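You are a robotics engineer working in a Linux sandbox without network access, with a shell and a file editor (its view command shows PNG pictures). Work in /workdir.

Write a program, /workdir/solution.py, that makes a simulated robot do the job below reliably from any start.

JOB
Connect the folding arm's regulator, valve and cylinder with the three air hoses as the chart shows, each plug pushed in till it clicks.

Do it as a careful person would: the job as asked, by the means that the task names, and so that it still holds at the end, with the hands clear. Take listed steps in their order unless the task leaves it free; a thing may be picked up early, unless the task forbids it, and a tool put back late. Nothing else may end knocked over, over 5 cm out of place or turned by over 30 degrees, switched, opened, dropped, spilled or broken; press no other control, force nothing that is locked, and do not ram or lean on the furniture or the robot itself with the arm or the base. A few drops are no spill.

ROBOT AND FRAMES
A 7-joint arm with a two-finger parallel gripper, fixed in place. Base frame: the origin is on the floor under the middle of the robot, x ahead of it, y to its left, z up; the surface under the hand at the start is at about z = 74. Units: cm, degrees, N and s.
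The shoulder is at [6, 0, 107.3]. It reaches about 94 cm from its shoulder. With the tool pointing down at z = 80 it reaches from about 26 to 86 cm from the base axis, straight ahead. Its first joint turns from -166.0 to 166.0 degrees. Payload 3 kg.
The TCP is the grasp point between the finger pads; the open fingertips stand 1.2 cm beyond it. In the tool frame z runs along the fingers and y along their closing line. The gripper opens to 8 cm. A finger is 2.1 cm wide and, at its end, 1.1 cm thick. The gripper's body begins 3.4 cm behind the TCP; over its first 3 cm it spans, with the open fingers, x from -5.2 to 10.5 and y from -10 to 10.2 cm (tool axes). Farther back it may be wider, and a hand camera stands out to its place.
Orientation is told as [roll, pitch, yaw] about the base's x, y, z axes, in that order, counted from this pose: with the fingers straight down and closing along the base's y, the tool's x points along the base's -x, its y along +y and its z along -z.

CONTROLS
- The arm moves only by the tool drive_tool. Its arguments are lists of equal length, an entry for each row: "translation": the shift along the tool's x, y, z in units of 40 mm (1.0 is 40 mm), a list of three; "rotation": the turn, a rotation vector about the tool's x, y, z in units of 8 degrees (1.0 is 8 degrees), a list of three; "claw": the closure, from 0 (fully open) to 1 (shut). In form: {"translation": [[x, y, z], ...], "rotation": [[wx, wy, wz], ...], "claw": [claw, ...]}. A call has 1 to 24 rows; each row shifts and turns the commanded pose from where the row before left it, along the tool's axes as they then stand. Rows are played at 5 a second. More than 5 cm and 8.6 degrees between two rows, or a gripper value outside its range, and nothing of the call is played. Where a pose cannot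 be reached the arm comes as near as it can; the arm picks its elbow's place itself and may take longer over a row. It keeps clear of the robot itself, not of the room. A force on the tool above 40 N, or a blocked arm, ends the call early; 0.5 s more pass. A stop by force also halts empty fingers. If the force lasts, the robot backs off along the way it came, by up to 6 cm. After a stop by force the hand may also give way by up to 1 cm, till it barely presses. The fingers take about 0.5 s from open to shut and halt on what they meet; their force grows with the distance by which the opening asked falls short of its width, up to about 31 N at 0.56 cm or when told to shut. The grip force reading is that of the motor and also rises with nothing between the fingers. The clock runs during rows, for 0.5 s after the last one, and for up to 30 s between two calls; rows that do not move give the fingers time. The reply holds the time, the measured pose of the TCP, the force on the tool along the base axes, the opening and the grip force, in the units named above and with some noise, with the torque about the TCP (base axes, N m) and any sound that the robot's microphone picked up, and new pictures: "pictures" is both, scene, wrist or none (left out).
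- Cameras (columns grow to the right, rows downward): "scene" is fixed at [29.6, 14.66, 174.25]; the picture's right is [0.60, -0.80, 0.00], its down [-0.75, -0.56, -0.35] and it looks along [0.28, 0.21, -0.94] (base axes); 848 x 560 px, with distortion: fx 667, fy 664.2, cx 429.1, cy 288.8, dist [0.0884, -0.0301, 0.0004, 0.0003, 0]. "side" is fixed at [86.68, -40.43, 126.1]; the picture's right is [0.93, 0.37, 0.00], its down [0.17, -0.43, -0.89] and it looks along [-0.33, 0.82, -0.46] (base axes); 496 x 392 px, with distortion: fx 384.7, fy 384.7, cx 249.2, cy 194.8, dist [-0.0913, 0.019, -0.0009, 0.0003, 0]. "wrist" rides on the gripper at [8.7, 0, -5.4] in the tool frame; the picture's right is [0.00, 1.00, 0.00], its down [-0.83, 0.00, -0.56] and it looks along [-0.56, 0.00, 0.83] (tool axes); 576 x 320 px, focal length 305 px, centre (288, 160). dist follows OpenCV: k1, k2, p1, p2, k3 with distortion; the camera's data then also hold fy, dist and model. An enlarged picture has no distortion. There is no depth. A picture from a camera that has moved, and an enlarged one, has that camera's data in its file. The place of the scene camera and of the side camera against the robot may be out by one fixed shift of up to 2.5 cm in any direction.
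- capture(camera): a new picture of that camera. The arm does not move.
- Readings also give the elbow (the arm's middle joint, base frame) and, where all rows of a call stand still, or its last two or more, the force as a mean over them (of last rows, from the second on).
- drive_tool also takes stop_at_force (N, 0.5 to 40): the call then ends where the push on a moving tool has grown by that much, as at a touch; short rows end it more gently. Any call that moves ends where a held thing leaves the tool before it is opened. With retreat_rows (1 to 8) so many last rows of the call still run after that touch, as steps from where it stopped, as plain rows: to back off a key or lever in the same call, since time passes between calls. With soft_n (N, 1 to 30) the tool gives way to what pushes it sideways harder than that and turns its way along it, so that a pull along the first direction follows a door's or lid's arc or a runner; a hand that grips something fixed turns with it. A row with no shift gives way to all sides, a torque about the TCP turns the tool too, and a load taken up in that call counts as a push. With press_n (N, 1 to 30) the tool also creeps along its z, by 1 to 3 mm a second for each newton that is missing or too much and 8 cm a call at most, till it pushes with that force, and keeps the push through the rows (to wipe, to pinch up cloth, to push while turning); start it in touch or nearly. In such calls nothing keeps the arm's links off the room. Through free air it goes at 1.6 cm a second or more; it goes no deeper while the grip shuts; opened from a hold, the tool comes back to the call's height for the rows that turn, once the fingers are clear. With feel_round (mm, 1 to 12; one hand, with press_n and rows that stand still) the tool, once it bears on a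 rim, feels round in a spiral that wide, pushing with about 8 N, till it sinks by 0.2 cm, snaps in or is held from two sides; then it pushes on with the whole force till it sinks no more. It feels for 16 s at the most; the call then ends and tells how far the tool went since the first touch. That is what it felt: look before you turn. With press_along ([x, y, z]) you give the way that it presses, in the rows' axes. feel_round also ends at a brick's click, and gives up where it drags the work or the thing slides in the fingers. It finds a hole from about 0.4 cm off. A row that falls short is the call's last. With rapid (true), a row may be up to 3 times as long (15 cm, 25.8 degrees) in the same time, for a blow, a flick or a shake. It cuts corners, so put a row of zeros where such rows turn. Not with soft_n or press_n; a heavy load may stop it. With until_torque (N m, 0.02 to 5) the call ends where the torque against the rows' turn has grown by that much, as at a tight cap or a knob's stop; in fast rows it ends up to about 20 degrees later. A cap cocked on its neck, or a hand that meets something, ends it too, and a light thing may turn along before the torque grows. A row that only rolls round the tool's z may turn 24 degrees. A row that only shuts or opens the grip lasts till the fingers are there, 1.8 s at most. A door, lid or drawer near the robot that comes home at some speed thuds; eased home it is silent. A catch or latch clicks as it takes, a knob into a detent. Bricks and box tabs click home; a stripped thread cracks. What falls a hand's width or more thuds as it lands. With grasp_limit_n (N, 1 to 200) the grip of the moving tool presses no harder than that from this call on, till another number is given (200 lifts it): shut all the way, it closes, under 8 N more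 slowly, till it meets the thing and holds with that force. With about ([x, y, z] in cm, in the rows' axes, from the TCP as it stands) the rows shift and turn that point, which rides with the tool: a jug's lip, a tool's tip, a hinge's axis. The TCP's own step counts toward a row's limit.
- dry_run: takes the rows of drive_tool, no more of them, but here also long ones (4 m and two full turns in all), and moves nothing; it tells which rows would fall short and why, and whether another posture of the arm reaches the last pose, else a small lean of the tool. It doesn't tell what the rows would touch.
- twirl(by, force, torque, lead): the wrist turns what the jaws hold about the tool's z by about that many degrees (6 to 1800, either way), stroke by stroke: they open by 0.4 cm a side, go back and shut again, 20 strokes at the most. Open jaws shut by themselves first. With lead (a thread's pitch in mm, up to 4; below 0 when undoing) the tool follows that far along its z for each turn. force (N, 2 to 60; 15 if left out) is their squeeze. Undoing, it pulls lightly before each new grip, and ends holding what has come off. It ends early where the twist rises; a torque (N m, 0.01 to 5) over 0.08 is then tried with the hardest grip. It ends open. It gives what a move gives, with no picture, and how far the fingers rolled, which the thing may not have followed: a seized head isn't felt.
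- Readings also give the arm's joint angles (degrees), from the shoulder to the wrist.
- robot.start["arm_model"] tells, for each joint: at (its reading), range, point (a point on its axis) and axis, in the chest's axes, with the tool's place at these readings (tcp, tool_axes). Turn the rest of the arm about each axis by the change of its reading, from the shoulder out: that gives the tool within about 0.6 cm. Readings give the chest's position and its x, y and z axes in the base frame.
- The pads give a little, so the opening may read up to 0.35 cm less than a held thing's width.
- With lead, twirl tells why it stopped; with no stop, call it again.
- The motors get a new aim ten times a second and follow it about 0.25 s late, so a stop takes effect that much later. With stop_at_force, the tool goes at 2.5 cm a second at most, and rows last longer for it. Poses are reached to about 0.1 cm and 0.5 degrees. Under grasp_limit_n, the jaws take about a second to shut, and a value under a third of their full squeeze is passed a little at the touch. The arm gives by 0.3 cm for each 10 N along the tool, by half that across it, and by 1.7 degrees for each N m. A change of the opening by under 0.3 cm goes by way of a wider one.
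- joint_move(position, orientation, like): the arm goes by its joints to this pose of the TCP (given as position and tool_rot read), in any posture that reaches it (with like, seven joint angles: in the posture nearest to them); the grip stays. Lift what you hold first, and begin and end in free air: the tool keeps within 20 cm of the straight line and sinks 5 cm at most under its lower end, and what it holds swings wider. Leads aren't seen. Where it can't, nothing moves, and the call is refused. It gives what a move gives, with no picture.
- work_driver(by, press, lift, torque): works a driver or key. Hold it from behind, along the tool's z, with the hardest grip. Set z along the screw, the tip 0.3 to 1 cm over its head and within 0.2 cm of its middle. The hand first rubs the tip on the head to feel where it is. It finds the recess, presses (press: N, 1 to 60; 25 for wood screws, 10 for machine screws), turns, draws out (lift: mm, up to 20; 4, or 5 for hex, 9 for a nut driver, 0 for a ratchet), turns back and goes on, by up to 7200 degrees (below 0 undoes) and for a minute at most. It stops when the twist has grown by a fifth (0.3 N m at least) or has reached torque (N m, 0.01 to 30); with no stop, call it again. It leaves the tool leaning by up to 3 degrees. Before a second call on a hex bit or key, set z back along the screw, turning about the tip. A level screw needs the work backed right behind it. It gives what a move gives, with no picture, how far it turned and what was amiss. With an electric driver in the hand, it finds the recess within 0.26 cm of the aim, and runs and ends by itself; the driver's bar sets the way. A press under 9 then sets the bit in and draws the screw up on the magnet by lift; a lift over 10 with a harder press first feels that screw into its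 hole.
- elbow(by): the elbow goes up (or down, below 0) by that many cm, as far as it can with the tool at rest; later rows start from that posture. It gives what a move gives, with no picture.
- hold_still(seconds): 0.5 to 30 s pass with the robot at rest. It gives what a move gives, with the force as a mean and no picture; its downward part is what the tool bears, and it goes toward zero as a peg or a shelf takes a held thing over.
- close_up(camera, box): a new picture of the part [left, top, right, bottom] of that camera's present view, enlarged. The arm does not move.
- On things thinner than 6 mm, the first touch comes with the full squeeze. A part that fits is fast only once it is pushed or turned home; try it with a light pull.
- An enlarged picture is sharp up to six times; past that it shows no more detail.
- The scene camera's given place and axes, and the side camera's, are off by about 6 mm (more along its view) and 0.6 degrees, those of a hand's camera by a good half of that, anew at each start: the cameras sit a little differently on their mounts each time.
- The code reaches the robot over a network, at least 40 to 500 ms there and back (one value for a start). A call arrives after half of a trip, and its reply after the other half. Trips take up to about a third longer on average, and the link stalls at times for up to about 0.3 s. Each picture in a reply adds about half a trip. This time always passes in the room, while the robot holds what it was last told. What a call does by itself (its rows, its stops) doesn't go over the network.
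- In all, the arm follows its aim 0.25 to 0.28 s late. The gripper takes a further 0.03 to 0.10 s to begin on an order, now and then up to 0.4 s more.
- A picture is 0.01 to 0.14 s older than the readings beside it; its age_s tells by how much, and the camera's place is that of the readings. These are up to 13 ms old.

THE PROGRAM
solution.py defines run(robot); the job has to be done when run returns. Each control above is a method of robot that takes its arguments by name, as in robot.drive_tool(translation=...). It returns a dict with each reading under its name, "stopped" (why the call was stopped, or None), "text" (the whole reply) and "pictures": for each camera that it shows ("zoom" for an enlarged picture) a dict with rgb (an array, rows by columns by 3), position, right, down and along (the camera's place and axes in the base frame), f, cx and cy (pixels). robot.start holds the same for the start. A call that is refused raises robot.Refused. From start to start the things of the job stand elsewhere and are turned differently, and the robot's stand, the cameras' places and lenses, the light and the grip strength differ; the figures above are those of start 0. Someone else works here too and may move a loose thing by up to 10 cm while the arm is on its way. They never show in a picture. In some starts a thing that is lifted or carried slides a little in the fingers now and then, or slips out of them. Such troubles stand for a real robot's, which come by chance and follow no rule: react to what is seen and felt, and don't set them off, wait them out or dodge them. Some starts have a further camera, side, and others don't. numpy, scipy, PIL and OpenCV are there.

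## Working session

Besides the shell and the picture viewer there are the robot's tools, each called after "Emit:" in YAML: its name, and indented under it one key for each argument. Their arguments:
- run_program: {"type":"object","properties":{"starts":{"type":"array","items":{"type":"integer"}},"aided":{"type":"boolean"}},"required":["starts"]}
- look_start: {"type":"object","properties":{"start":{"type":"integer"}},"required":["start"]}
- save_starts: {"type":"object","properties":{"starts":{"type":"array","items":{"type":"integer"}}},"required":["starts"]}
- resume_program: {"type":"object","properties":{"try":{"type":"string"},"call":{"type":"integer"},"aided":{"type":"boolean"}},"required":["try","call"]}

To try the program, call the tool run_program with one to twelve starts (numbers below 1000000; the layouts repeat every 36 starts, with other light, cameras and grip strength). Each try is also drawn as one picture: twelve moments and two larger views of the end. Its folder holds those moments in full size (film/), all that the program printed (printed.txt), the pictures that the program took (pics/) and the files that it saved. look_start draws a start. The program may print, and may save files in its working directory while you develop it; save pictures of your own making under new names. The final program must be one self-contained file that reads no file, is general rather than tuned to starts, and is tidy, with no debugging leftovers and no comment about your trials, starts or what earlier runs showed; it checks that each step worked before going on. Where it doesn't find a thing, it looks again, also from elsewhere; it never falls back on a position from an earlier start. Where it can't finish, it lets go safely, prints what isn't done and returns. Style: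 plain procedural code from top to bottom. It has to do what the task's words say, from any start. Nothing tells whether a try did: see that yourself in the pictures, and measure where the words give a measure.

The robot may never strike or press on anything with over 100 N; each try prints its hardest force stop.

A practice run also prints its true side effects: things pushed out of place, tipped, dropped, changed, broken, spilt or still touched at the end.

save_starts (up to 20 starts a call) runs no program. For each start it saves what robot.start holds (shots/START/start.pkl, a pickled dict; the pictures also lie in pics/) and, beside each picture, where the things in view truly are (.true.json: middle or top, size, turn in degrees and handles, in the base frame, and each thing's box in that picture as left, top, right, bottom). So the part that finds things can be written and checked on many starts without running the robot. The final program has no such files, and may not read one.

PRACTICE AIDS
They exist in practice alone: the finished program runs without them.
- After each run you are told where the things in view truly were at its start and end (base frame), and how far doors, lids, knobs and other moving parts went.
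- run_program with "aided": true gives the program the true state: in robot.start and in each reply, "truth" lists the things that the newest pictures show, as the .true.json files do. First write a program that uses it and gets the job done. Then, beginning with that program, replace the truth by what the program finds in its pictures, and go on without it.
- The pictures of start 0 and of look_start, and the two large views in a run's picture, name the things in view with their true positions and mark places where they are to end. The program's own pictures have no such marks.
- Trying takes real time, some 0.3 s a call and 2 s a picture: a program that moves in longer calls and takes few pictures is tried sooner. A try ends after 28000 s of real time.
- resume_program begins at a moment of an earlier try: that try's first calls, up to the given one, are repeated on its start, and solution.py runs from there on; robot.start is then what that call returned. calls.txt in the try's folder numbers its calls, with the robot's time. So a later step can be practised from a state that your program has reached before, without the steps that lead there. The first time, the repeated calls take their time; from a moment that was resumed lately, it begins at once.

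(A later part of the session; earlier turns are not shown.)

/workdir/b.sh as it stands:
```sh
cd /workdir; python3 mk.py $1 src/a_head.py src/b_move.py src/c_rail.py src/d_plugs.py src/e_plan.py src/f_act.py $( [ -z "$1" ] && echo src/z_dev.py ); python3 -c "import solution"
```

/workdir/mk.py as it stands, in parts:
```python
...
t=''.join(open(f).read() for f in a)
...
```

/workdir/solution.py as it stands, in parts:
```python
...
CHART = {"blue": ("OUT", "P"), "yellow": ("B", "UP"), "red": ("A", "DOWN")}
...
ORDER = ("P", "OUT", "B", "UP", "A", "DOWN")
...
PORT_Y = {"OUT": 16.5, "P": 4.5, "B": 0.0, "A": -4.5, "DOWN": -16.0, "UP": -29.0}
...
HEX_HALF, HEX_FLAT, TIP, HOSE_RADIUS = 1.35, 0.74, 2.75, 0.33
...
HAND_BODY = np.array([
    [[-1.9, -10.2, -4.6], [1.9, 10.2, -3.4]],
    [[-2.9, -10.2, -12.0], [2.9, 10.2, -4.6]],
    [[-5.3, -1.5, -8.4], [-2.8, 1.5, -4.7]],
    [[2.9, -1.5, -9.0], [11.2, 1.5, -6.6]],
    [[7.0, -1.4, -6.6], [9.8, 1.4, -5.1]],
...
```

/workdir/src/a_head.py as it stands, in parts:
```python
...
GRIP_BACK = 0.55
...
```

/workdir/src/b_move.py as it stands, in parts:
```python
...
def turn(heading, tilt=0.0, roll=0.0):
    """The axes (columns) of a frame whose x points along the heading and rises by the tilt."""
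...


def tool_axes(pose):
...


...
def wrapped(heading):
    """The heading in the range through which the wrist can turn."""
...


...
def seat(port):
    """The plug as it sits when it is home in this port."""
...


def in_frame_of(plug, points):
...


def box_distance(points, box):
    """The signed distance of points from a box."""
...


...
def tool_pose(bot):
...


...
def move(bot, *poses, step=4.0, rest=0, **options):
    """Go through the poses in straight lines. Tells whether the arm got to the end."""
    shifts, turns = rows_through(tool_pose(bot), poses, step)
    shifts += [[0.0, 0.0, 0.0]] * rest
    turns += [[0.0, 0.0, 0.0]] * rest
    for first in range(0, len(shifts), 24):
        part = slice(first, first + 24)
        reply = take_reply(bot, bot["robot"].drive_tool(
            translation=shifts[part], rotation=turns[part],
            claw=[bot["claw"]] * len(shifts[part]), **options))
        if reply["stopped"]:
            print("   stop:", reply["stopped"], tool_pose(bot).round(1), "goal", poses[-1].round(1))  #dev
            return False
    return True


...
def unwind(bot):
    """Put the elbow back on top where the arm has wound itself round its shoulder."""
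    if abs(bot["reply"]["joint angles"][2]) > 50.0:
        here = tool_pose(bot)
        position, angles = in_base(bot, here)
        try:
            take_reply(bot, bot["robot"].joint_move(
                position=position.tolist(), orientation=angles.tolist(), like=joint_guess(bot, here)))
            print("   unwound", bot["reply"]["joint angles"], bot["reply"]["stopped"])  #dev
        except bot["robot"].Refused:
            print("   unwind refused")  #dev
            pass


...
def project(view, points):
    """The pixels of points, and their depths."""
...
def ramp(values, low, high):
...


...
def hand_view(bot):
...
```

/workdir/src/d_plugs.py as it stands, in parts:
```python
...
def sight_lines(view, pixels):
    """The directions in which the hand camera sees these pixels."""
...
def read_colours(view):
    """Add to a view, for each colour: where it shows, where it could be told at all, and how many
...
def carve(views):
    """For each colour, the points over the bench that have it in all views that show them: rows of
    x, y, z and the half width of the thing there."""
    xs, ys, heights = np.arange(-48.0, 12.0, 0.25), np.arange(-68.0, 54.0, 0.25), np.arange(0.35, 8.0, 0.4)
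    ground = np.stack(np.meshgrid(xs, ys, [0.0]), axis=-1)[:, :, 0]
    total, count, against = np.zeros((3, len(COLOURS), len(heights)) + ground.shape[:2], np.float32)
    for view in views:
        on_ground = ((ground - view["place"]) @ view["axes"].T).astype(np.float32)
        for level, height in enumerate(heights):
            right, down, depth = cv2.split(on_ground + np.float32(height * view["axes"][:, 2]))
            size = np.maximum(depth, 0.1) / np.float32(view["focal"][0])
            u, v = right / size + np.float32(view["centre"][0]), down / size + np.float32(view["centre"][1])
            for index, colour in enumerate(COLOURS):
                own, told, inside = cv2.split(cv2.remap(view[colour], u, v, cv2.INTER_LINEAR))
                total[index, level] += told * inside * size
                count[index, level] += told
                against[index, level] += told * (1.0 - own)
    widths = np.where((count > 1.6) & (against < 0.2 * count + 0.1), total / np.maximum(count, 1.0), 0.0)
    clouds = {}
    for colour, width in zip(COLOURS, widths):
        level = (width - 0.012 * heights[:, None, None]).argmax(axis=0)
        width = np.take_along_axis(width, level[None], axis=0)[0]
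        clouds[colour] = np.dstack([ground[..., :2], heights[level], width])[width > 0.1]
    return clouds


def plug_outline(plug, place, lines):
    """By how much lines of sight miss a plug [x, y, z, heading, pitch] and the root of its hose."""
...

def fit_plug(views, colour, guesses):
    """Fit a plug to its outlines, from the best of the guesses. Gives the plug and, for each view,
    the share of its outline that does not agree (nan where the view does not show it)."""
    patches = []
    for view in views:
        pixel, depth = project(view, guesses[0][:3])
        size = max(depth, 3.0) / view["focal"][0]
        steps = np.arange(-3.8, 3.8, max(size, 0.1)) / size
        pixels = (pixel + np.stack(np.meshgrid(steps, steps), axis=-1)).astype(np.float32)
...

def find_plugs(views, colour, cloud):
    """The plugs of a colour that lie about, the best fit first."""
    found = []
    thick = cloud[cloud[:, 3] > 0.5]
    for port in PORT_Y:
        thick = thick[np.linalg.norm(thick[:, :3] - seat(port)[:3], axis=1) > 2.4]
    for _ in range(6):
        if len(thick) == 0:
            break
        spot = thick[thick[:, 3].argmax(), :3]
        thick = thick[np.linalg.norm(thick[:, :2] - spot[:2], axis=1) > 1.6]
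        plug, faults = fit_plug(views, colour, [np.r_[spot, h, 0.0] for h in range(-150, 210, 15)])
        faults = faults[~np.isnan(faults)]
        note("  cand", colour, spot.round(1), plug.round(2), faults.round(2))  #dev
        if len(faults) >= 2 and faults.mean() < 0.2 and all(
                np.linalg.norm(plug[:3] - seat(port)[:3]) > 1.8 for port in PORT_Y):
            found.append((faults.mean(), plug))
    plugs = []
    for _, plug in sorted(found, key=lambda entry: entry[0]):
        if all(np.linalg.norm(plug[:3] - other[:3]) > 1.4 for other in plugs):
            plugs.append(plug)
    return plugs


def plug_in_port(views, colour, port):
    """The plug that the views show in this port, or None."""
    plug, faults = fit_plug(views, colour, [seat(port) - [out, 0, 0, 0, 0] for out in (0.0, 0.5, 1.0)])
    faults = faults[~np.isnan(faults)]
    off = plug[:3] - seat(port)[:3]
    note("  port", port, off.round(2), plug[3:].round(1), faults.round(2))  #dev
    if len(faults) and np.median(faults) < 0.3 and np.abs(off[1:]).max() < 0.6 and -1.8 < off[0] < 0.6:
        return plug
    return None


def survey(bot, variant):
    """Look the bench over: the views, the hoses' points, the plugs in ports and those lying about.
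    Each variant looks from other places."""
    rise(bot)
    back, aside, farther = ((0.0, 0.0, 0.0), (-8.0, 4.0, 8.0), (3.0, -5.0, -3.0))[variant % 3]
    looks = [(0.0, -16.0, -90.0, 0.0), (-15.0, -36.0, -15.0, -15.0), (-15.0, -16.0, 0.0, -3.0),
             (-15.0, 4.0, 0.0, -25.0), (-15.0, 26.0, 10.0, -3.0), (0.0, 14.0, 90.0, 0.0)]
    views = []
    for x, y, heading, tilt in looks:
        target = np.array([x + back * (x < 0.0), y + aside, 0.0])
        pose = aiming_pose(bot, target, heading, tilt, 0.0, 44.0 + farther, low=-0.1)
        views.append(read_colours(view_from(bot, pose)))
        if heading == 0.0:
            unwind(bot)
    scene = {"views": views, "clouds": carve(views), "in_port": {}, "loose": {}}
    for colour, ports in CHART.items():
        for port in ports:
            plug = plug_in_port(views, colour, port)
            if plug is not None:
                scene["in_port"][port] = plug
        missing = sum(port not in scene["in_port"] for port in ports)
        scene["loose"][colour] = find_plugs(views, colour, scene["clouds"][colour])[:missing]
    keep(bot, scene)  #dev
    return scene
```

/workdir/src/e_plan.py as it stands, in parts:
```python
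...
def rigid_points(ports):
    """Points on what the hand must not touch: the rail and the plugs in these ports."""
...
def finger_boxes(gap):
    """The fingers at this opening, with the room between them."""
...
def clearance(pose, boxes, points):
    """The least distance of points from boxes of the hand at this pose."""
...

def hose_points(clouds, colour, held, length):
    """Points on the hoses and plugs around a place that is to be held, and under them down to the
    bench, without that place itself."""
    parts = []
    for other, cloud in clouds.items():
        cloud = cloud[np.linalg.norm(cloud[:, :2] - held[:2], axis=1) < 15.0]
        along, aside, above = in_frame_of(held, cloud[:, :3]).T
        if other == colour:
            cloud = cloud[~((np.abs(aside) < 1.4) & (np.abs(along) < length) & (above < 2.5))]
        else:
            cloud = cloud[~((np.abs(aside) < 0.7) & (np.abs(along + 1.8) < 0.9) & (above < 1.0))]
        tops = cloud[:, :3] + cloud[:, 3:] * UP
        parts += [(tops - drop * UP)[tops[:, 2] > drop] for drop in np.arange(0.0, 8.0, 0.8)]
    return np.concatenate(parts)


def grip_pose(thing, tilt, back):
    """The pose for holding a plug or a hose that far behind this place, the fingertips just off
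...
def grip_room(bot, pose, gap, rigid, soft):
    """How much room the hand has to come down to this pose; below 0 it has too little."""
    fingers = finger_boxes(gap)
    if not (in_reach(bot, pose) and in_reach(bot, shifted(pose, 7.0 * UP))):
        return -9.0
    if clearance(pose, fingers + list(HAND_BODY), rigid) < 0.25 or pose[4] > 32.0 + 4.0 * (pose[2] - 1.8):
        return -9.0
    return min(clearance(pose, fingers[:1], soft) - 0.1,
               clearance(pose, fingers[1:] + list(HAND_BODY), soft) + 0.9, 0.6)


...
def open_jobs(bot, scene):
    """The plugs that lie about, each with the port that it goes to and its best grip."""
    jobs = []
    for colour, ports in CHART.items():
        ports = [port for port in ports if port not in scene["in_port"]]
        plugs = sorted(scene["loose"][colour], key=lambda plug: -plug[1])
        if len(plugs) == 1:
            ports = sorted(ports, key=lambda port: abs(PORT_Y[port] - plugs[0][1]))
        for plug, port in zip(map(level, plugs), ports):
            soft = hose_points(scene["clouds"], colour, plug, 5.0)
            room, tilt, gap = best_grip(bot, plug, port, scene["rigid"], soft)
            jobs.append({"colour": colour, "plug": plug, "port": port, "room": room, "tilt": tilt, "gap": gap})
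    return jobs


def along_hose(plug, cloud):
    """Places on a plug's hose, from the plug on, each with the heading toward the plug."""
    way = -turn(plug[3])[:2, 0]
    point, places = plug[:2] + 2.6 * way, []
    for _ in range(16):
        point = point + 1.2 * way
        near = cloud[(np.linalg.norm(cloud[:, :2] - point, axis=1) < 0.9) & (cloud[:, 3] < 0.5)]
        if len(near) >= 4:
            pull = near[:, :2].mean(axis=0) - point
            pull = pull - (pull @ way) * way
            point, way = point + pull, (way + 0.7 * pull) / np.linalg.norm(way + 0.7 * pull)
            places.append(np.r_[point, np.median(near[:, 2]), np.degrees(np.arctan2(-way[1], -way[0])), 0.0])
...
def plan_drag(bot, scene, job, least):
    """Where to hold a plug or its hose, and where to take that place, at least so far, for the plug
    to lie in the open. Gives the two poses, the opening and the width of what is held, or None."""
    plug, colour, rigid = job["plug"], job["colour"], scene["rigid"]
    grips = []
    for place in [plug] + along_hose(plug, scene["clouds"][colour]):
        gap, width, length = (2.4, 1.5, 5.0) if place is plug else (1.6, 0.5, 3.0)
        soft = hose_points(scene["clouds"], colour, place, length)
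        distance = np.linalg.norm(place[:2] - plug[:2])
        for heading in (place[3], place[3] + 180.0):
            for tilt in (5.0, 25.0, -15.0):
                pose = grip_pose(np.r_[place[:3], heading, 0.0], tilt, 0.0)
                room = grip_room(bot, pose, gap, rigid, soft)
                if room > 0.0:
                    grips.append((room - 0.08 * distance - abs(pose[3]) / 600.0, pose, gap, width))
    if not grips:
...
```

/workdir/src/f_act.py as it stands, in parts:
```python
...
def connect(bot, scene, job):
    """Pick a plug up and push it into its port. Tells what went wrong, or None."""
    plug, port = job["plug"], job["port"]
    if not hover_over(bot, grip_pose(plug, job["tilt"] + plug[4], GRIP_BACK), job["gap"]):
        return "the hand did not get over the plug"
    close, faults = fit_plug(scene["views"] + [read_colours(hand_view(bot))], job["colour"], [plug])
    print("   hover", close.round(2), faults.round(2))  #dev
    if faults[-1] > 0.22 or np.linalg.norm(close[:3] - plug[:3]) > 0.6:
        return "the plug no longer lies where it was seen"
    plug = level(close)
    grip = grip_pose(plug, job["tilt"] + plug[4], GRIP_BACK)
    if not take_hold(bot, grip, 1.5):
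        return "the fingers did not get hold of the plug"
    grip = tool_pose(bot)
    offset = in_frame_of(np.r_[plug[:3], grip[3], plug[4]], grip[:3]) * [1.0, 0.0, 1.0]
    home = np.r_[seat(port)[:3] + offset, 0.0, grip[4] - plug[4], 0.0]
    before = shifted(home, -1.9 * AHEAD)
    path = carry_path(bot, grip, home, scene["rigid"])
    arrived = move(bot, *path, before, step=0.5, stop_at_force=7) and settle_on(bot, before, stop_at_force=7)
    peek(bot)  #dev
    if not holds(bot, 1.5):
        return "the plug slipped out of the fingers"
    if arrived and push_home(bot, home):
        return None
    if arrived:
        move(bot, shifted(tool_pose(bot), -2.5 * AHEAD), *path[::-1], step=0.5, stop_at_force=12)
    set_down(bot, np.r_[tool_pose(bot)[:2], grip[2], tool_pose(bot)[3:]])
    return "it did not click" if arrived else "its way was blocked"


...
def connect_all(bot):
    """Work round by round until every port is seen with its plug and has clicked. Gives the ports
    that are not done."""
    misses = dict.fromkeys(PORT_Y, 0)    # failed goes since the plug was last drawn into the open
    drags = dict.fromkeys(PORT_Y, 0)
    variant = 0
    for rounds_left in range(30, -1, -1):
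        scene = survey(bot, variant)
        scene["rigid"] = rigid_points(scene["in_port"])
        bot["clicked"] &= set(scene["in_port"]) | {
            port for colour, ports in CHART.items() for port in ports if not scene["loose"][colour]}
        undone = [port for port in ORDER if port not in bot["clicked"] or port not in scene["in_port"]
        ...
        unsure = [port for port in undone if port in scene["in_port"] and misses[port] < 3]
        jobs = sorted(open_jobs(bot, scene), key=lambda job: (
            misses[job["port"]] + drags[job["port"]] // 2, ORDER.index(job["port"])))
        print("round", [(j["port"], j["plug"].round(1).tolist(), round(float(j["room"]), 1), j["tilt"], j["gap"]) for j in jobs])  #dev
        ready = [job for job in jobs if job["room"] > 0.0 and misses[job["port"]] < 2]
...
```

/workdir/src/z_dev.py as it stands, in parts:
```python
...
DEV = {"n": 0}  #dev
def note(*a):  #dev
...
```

View /workdir/v/a.png

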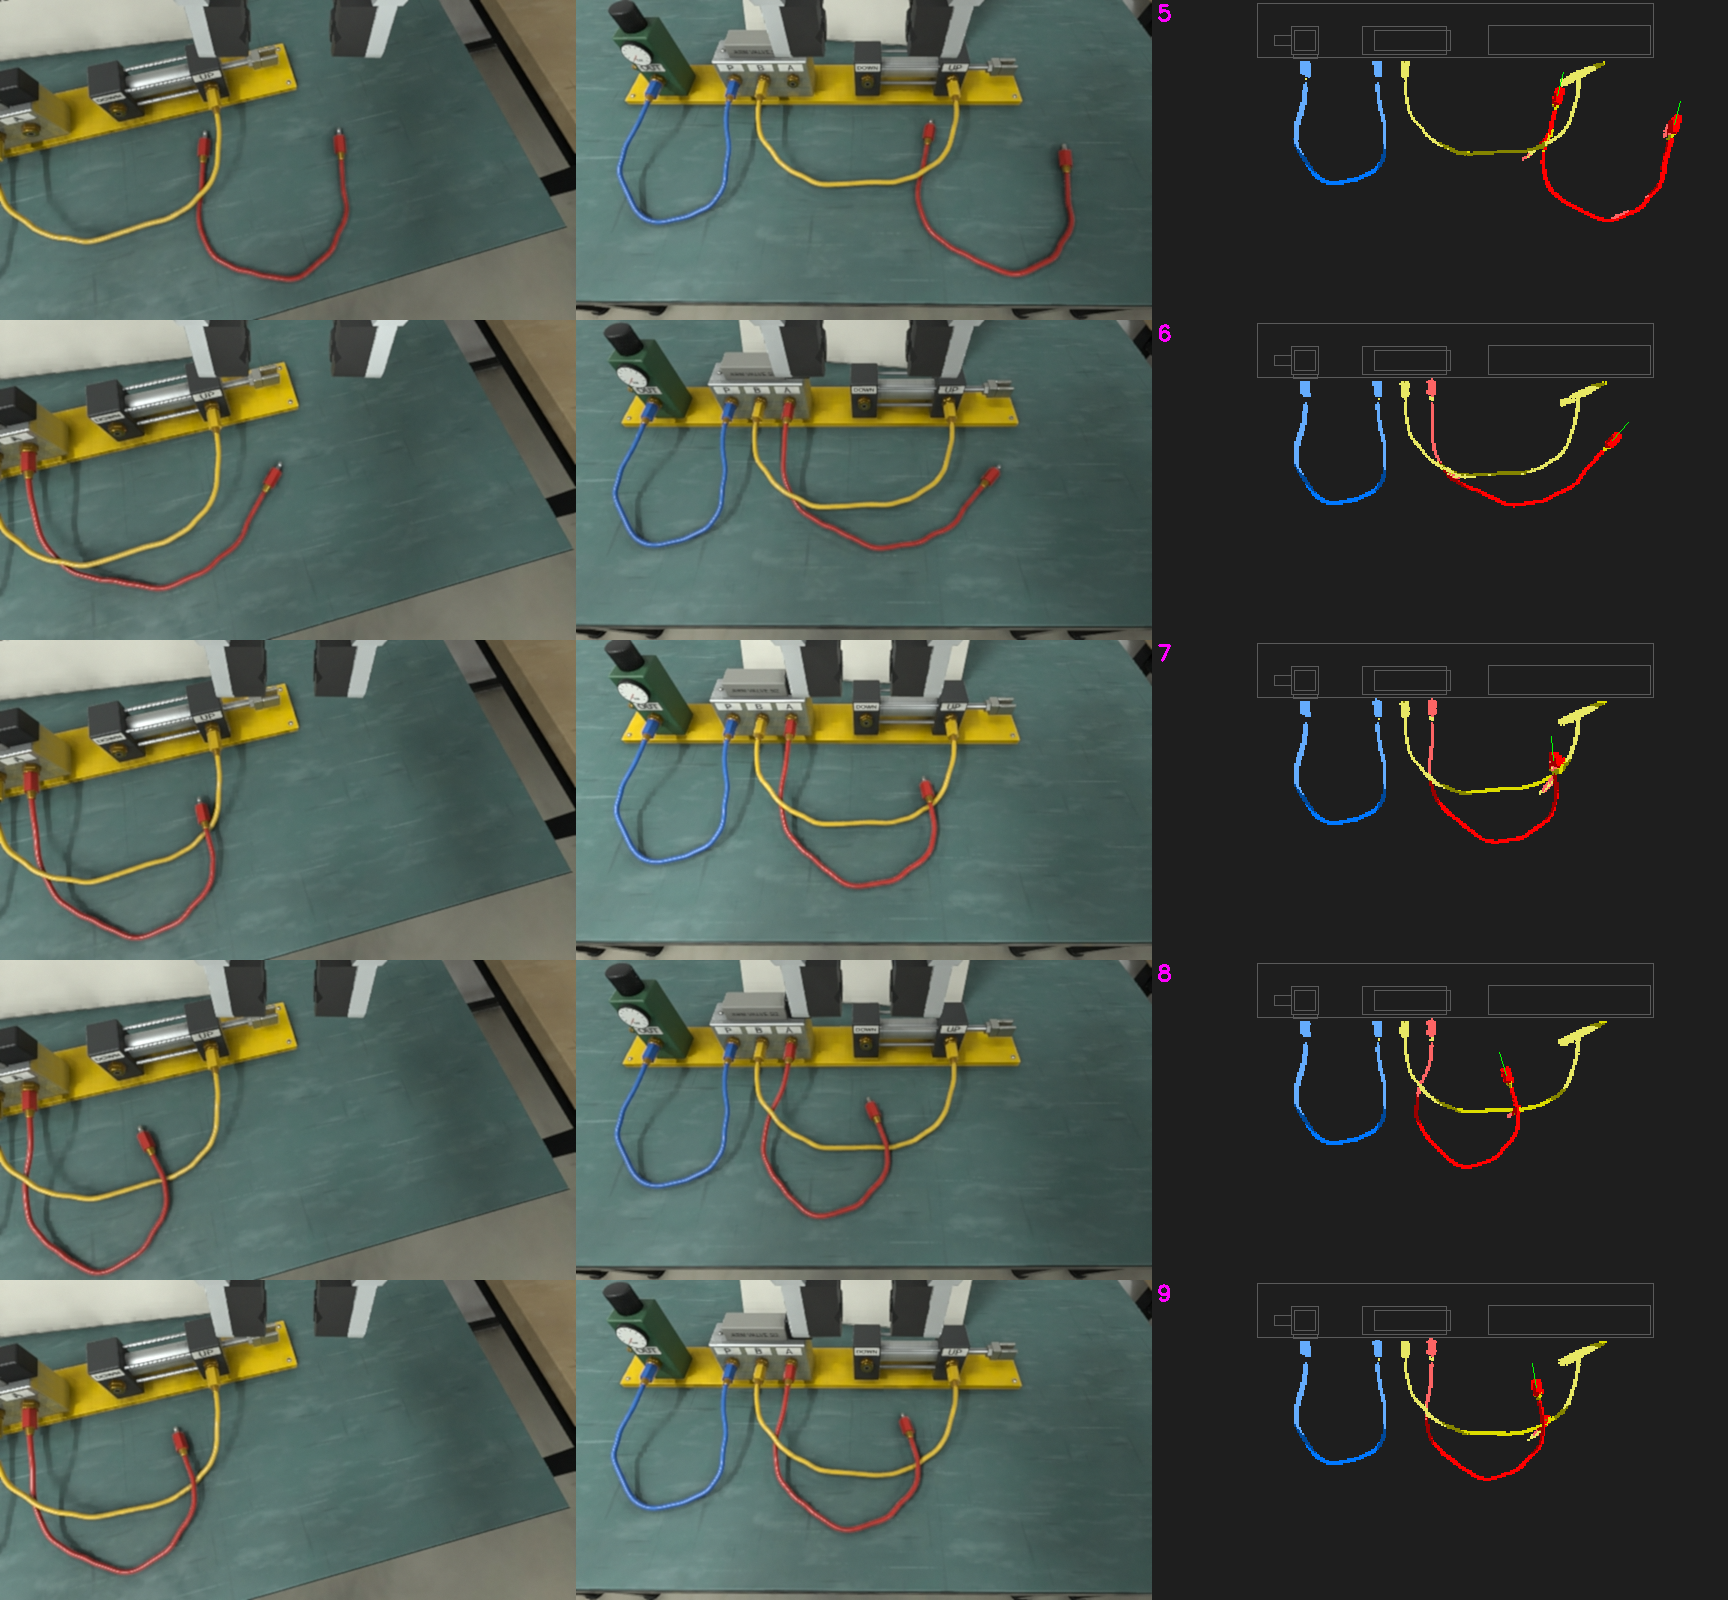

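```bash
cd /workdir && python3 - <<'E'
s=open('src/d_plugs.py').read()
s=s.replace("""    widths = np.where((count > 1.6) & (against < 0.2 * count + 0.1), total / np.maximum(count, 1.0), 0.0)
""","""    enough = count > np.where(heights < 1.3, 1.6, 2.6)[:, None, None]
    widths = np.where(enough & (against < 0.2 * count + 0.1), total / np.maximum(count, 1.0), 0.0)
""")
a=s.index('def fit_plug'); b=s.index('def find_plugs')
s=s[:a]+'''def patches_around(views, colour, point):
    """The pixels round a point in each view: camera, lines of sight, colour, weight, pixel size."""
    patches = []
    for view in views:
        pixel, depth = project(view, point)
        size = max(depth, 3.0) / view["focal"][0]
        steps = np.arange(-3.8, 3.8, max(size, 0.1)) / size
        pixels = (pixel + np.stack(np.meshgrid(steps, steps), axis=-1)).astype(np.float32)
        own, told, _ = cv2.remap(view[colour], pixels, None, cv2.INTER_LINEAR).reshape(-1, 3).T
        lines = sight_lines(view, pixels.reshape(-1, 2))
        patches.append((view["place"], lines[told > 0.05], own[told > 0.05], told[told > 0.05], max(size, 0.1)))
    return patches


def outline_errors(plug, patches):
    """For each patch, how its pixels differ from the plug's outline, and the weight of those near it."""
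    for place, lines, own, told, size in patches:
        miss, along = plug_outline(plug, place, lines)
        told = told * (1.0 - ramp(-along, 2.6, 3.0))
        yield (ramp(-miss, -size, size) - own) * told, told * (miss < 0.35) * size ** 2


def misfit(plug, patches):
    return sum((errors ** 2).sum() for errors, _ in outline_errors(plug, patches))


def faults(plug, patches):
    """For each patch that shows the plug, the share of its outline that does not agree."""
    return [np.average(np.abs(errors), weights=near) for errors, near in outline_errors(plug, patches)
            if near.sum() > 3.0]


def fit_plug(patches, guess):
    def misses(plug):
        return np.concatenate([errors for errors, _ in outline_errors(plug, patches)] + [0.03 * plug[4:]])

    return least_squares(misses, guess, x_scale=[0.1, 0.1, 0.1, 3.0, 3.0], max_nfev=20, ftol=1e-4).x


'''+s[b:]
a=s.index('        plug, faults = fit_plug(views, colour, [np.r_[spot'); b=s.index('    plugs = []\n')
s=s[:a]+'''        patches = patches_around(views, colour, spot)
        guesses = [np.r_[spot, heading, 0.0] for heading in range(-150, 210, 15)]
        plug = fit_plug(patches, min(guesses, key=lambda guess: misfit(guess, patches)))
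        shares = faults(plug, patches)
        note("  cand", colour, spot.round(1), plug.round(2), np.round(shares, 2))  #dev
        if len(shares) >= 2 and np.mean(shares) < 0.2 and all(
                np.linalg.norm(plug[:3] - seat(port)[:3]) > 1.8 for port in PORT_Y):
            found.append((np.mean(shares), plug))
'''+s[b:]
a=s.index('def plug_in_port'); b=s.index('def survey')
s=s[:a]+'''def plug_in_port(views, colour, port):
    """The plug that the views show in this port, however far in, or None."""
    patches = patches_around(views, colour, seat(port)[:3])
    guesses = [seat(port) - [out, 0.0, 0.0, 0.0, 0.0] for out in np.arange(-0.2, 1.5, 0.1)]
    plug = min(guesses, key=lambda guess: misfit(guess, patches))
    shares = faults(plug, patches)
    note("  port", port, round(plug[0] + HEX_HALF, 2), np.round(shares, 2))  #dev
    return plug if shares and np.median(shares) < 0.33 else None


'''+s[b:]
open('src/d_plugs.py','w').write(s)

s=open('src/e_plan.py').read()
s=s.replace('''    return min(clearance(pose, fingers[:1], soft) - 0.1,
               clearance(pose, fingers[1:] + list(HAND_BODY), soft) + 0.9, 0.6)
''','''    return min(clearance(pose, fingers[:1], soft), clearance(pose, HAND_BODY, soft) + 1.6, 0.6)
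''')
s=s.replace('''            jobs.append({"colour": colour, "plug": plug, "port": port, "room": room, "tilt": tilt, "gap": gap})
    return jobs
''','''            jobs.append({"colour": colour, "plug": plug, "port": port, "room": room, "tilt": tilt, "gap": gap})
    return jobs


def covers(port, plug):
    """How far a hose in this port would hang over a plug that lies about, from 0 to 1."""
    return ramp(-abs(plug[1] - PORT_Y[port]), -5.0, -2.5) * ramp(plug[0], -22.0, -12.0)


def job_rank(job, jobs, tries):
    """Low for a job that has room, has not failed, buries no plug and saves its own from burial."""
    burial = sum(covers(job["port"], other["plug"]) - covers(other["port"], job["plug"])
                 for other in jobs if other is not job)
    return tries + burial - 2.0 * min(job["room"], 0.3) + 0.05 * ORDER.index(job["port"])
''')
open('src/e_plan.py','w').write(s)

s=open('src/f_act.py').read()
s=s.replace('''    close, faults = fit_plug(scene["views"] + [read_colours(hand_view(bot))], job["colour"], [plug])
    print("   hover", close.round(2), faults.round(2))  #dev
    if faults[-1] > 0.22 or np.linalg.norm(close[:3] - plug[:3]) > 0.6:
''','''    patches = patches_around(scene["views"] + [read_colours(hand_view(bot))], job["colour"], plug[:3])
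    close = fit_plug(patches, plug)
    print("   hover", close.round(2), np.round(faults(close, patches), 2), true_plug(bot, job["colour"], close))  #dev
    if max(faults(close, patches[-1:]), default=0.0) > 0.22 or np.linalg.norm(close[:3] - plug[:3]) > 0.6:
''')
s=s.replace("move(bot, *path, before, step=0.5, stop_at_force=7)","move(bot, *path, before, step=2.0, stop_at_force=7)")
s=s.replace("*path[::-1], step=0.5, stop_at_force=12)","*path[::-1], step=2.0, stop_at_force=12)")
s=s.replace('''        jobs = sorted(open_jobs(bot, scene), key=lambda job: (
            misses[job["port"]] + drags[job["port"]] // 2, ORDER.index(job["port"])))
''','''        jobs = open_jobs(bot, scene)
        jobs = sorted(jobs, key=lambda job: job_rank(job, jobs, misses[job["port"]] + drags[job["port"]] // 2))
''')
s=s.replace('''print("round", [(j["port"], j["plug"].round(1).tolist(), round(float(j["room"]), 1), j["tilt"], j["gap"]) for j in jobs])''','''print("round", DEV["n"], *[f"{j['port']}({j['plug'][0]:.0f},{j['plug'][1]:.0f},{j['plug'][3]:.0f}|{j['room']:.1f},{j['tilt']},{j['gap']})" for j in jobs])''')
s=s.replace("range(30, -1, -1)","range(20, -1, -1)")
open('src/f_act.py','w').write(s)
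s=open('src/b_move.py').read()
s=s.replace('''print("   stop:", reply["stopped"], tool_pose(bot).round(1), "goal", poses[-1].round(1))''','''(note if options.get("stop_at_force") == 18 else print)("   stop:", reply["stopped"][15:60], tool_pose(bot).round(1), "goal", poses[-1].round(1))''')
s=s.replace('print("   unwound"','note("   unwound"')
open('src/b_move.py','w').write(s)
s=open('src/z_dev.py').read()
s+='''def true_plug(bot, colour, plug):  #dev
    H = np.degrees(np.arctan2(bot["axes"][1, 0], bot["axes"][0, 0]))  #dev
    T = [np.r_[bot["axes"].T @ (np.array(t["centre"]) - bot["origin"]) - 0.2 * turn(t["yaw"] + 90 - H)[:, 0], wrapped(t["yaw"] + 90 - H), t["tilt"] - 90] for t in bot["reply"].get("truth") or [] if t["name"] == colour + " hose plug"]  #dev
    return min(T, key=lambda t: np.linalg.norm(t[:3] - plug[:3])).round(2) if T else ""  #dev
'''
open('src/z_dev.py','w').write(s)
E
sh b.sh; cat > t_sc.py <<'E'
from solution import *
import solution,sys
solution.note=print if sys.argv[1]=='v' else (lambda *a:None)
def redo(run,n):
    d=pickle.load(open(f'runs/{run}/scene{int(n):02d}.pkl','rb'))
    views=[read_colours(v) for v in d['views']]
    scene = {"views": views, "clouds": carve(views), "in_port": {}, "loose": {}}
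    for colour, ports in CHART.items():
        for port in ports:
            plug = plug_in_port(views, colour, port)
            if plug is not None: scene["in_port"][port] = plug
        missing = sum(port not in scene["in_port"] for port in ports)
        scene["loose"][colour] = find_plugs(views, colour, scene["clouds"][colour])[:missing]
    scene['rigid']=rigid_points(scene['in_port'])
    return d,scene
if __name__=='__main__':
  for n in sys.argv[3:]:
    d,scene=redo(sys.argv[2],n)
    jobs=open_jobs(d,scene)
    print(n,list(scene['in_port']),*[f"{j['port']}({j['plug'].round(1)}|{j['room']:.1f},{j['tilt']},{j['gap']} r{job_rank(j,jobs,0):.1f})" for j in jobs])
E
python3 t_sc.py q 011_start0 1 2 3 4 5 6 7 8 9 10 11; python3 t_sc.py v 011_start0 1 29 30
```

```text
1 [] OUT([-13.3  30.    0.7  -8.3   0. ]|0.6,30,3.2 r-0.5) P([-16.8  10.4   0.7 -10.3   0. ]|0.6,22,3.2 r0.1) B([-12.    1.4   0.7  11.9   0. ]|0.6,22,3.2 r-1.2) UP([ -8.1 -18.2   0.7  11.7   0. ]|0.6,20,3.2 r-0.8) A([ -6.  -25.6   0.7 -13.8   0. ]|0.6,22,3.2 r-1.0) DOWN([-10.7 -45.1   0.7 -16.1   0. ]|0.6,20,3.2 r0.7)
2 ['P'] OUT([-12.6  30.    0.7  33.5   0. ]|0.6,30,3.2 r-0.5) B([-12.    1.4   0.7  12.4   0. ]|0.1,22,3.2 r-0.0) UP([ -8.1 -18.2   0.7  11.4   0. ]|0.6,20,3.2 r-0.8) A([ -6.  -25.6   0.7 -13.4   0. ]|0.6,22,3.2 r-1.0) DOWN([-10.7 -45.    0.7 -18.1 -12. ]|0.6,20,3.2 r0.7)
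3 ['OUT', 'P'] B([-12.1   1.4   0.7  11.5   0. ]|-0.7,22,3.2 r1.6) UP([ -8.1 -18.2   0.7  11.3   0. ]|0.6,20,3.2 r-0.8) A([ -6.  -25.6   0.7 -13.4   0. ]|0.6,22,3.2 r-1.0) DOWN([-10.6 -45.1   0.7 -19.1 -13.9]|0.6,20,3.2 r0.7)
4 ['OUT', 'P', 'UP'] B([-11.9   0.7   0.7  46.3   0. ]|0.1,22,2.4 r-0.1) A([ -6.  -25.6   0.7 -13.3   0. ]|0.4,22,3.2 r-0.4) DOWN([-10.7 -45.    0.7 -15.5   0. ]|0.6,20,3.2 r-0.3)
5 ['OUT', 'P', 'B', 'UP'] A([ -6.  -25.6   0.7 -13.8   0. ]|0.5,22,2.4 r-0.4) DOWN([-10.7 -45.    0.7 -17.    0. ]|0.6,20,3.2 r-0.3)
6 ['OUT', 'P', 'B', 'UP', 'A'] DOWN([-10.  -34.7   0.7 -43.1   0. ]|-0.2,30,3.2 r0.6)
7 ['OUT', 'P', 'B', 'UP', 'A'] DOWN([-10.  -24.9   1.6   3.8  -8.3]|-0.7,20,3.2 r1.7)
8 ['OUT', 'P', 'B', 'UP', 'A'] DOWN([ -9.2 -17.1   0.7  17.8   0. ]|-0.3,20,3.2 r0.9)
9 ['OUT', 'P', 'B', 'UP', 'A'] DOWN([ -7.8 -22.1   0.9  10.1 -10.5]|-0.1,20,3.2 r0.5)
10 ['OUT', 'P', 'B', 'UP', 'A'] DOWN([ -9.6 -10.9   0.7  34.4   0. ]|-0.2,20,3.2 r0.7)
11 ['OUT', 'P', 'B', 'UP', 'A'] DOWN([ -9.1 -19.7   0.9  11.5  -6.5]|-0.1,20,3.2 r0.5)
  port OUT 0.0 [0.61 0.6  0.61 0.58]
  port P 0.2 [0.62 0.62 0.61 0.57]
  cand blue [-13.2  30.    0.8] [-13.28  30.05   0.79  -8.34  -0.67] [0.09 0.1  0.13]
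  cand blue [-16.8  10.5   0.8] [-16.83  10.42   0.7  -10.25   1.43] [0.08 0.09 0.08 0.15]
  port B 0.2 [0.63 0.55 0.63]
  port UP 0.2 [0.62 0.56]
  cand yellow [-12.2   1.2   0.8] [-12.05   1.37   0.63  11.86  -0.9 ] [0.08 0.06 0.11 0.05 0.08]
  cand yellow [ -8.2 -18.2   0.8] [ -8.14 -18.25   0.66  11.65   0.44] [0.09 0.06 0.07 0.08]
  port A 0.2 [0.58 0.6  0.61 0.62 0.61]
  port DOWN 0.2 [0.57 0.61 0.61 0.61]
  cand red [-10.5 -45.    0.8] [-10.66 -45.08   0.6  -16.09  -7.09] [0.05 0.05]
  cand red [ -6.2 -25.5   0.8] [ -5.97 -25.61   0.69 -13.84  -1.42] [0.08 0.04 0.06 0.05]
1 [] OUT([-13.3  30.    0.7  -8.3   0. ]|0.6,30,3.2 r-0.5) P([-16.8  10.4   0.7 -10.3   0. ]|0.6,22,3.2 r0.1) B([-12.    1.4   0.7  11.9   0. ]|0.6,22,3.2 r-1.2) UP([ -8.1 -18.2   0.7  11.7   0. ]|0.6,20,3.2 r-0.8) A([ -6.  -25.6   0.7 -13.8   0. ]|0.6,22,3.2 r-1.0) DOWN([-10.7 -45.1   0.7 -16.1   0. ]|0.6,20,3.2 r0.7)
  port OUT 0.0 [0.28 0.19 0.18]
  port P 0.0 [0.13 0.26 0.26 0.18 0.14]
  port B 0.2 [0.22 0.14]
  port UP 0.2 [0.09]
  port A 0.1 [0.13 0.22 0.25 0.26]
  port DOWN 0.1 [0.16 0.25 0.37 0.29]
29 ['OUT', 'P', 'B', 'UP', 'A', 'DOWN']
  port OUT 0.0 [0.24 0.13 0.2  0.15]
  port P 0.0 [0.23 0.1  0.19 0.14]
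  port B 0.2 [0.15 0.15]
  port UP 0.1 [0.08 0.09]
  port A 0.0 [0.23 0.11 0.24 0.06]
  port DOWN 0.0 [0.14 0.2  0.3  0.13]
30 ['OUT', 'P', 'B', 'UP', 'A', 'DOWN']
```

```bash
cd /workdir && cat > t_dbg.py <<'E'
import sys
sys.argv=[sys.argv[0],'q']+sys.argv[1:]
from t_sc import *
for n in sys.argv[3:]:
    d,scene=redo(sys.argv[2],n)
    for j in open_jobs(d,scene):
        if j['room']>0.2: continue
        pose=grip_pose(j['plug'],j['tilt']+j['plug'][4],GRIP_BACK)
        print(n,j['port'],j['plug'].round(1),j['room'])
        for c,cl in scene['clouds'].items():
            soft=hose_points({c:cl},j['colour'],j['plug'],5.0)
            dist=box_distance((soft-pose[:3])@tool_axes(pose),finger_boxes(2.4)[0])
            bad=soft[dist<0.1]
            if len(bad):
                m=np.array([np.abs(cl[:,:2]-b[:2]).sum(1).argmin() for b in bad]); m=np.unique(m)
                print(c,len(m),np.c_[in_frame_of(j['plug'],cl[m,:3]),cl[m,3]].round(2)[:8])
E
python3 t_dbg.py 011_start0 6 8 10 11 2
```

```text
6 DOWN [-10.  -34.7   0.7 -43.1   0. ] -0.1853130538149832
yellow 2 [[-0.84 -0.55 -0.39  0.18]
 [-0.83 -0.19 -0.39  0.17]]
8 DOWN [ -9.2 -17.1   0.7  17.8   0. ] -0.3084187319684002
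yellow 4 [[-0.69 -0.23 -0.39  0.16]
 [-1.56  0.31  1.21  0.18]
 [-0.85  0.08 -0.39  0.28]
 [-0.77  0.32 -0.39  0.15]]
10 DOWN [ -9.6 -10.9   0.7  34.4   0. ] -0.21256832661744585
yellow 3 [[-0.85 -0.13 -0.39  0.18]
 [-0.64 -0.28 -0.39  0.12]
 [-0.71  0.07 -0.39  0.15]]
11 DOWN [ -9.1 -19.7   0.9  11.5  -6.5] -0.1328931621604852
yellow 3 [[-0.68 -0.13 -0.58  0.22]
 [-0.87  0.17 -0.61  0.25]
 [-0.63  0.12 -0.58  0.13]]
2 B [-12.    1.4   0.7  12.4   0. ] 0.06520427511296623
```

```bash
cd /workdir && python3 - <<'E'
s=open('src/e_plan.py').read()
s=s.replace('''        if other == colour:
            cloud = cloud[~((np.abs(aside) < 1.4) & (np.abs(along) < length) & (above < 2.5))]
        else:
            cloud = cloud[~((np.abs(aside) < 0.7) & (np.abs(along + 1.8) < 0.9) & (above < 1.0))]
''','''        width = 1.4 if other == colour else 0.75
        cloud = cloud[(np.abs(aside) > width) | (np.abs(along) > length) | (above > 2.5)]
''')
s=s.replace("def hose_points(clouds, colour, held, length):","def hose_points(clouds, colour, held, length=4.0):")
s=s.replace('soft = hose_points(scene["clouds"], colour, plug, 5.0)','soft = hose_points(scene["clouds"], colour, plug)')
s=s.replace('gap, width, length = (2.4, 1.5, 5.0) if place is plug else (1.6, 0.5, 3.0)\n        soft = hose_points(scene["clouds"], colour, place, length)','gap, width = (2.4, 1.5) if place is plug else (1.6, 0.5)\n        soft = hose_points(scene["clouds"], colour, place)')
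open('src/e_plan.py','w').write(s)
E
sh b.sh; python3 t_sc.py q 011_start0 6 7 8 9 10 11
```

```text
6 ['OUT', 'P', 'B', 'UP', 'A'] DOWN([-10.  -34.7   0.7 -43.1   0. ]|0.6,30,3.2 r-0.3)
7 ['OUT', 'P', 'B', 'UP', 'A'] DOWN([-10.  -24.9   1.6   3.8  -8.3]|-0.7,20,3.2 r1.7)
8 ['OUT', 'P', 'B', 'UP', 'A'] DOWN([ -9.2 -17.1   0.7  17.8   0. ]|0.6,20,3.2 r-0.3)
9 ['OUT', 'P', 'B', 'UP', 'A'] DOWN([ -7.8 -22.1   0.9  10.1 -10.5]|0.6,20,3.2 r-0.3)
10 ['OUT', 'P', 'B', 'UP', 'A'] DOWN([ -9.6 -10.9   0.7  34.4   0. ]|0.6,20,3.2 r-0.3)
11 ['OUT', 'P', 'B', 'UP', 'A'] DOWN([ -9.1 -19.7   0.9  11.5  -6.5]|0.6,20,3.2 r-0.3)
```

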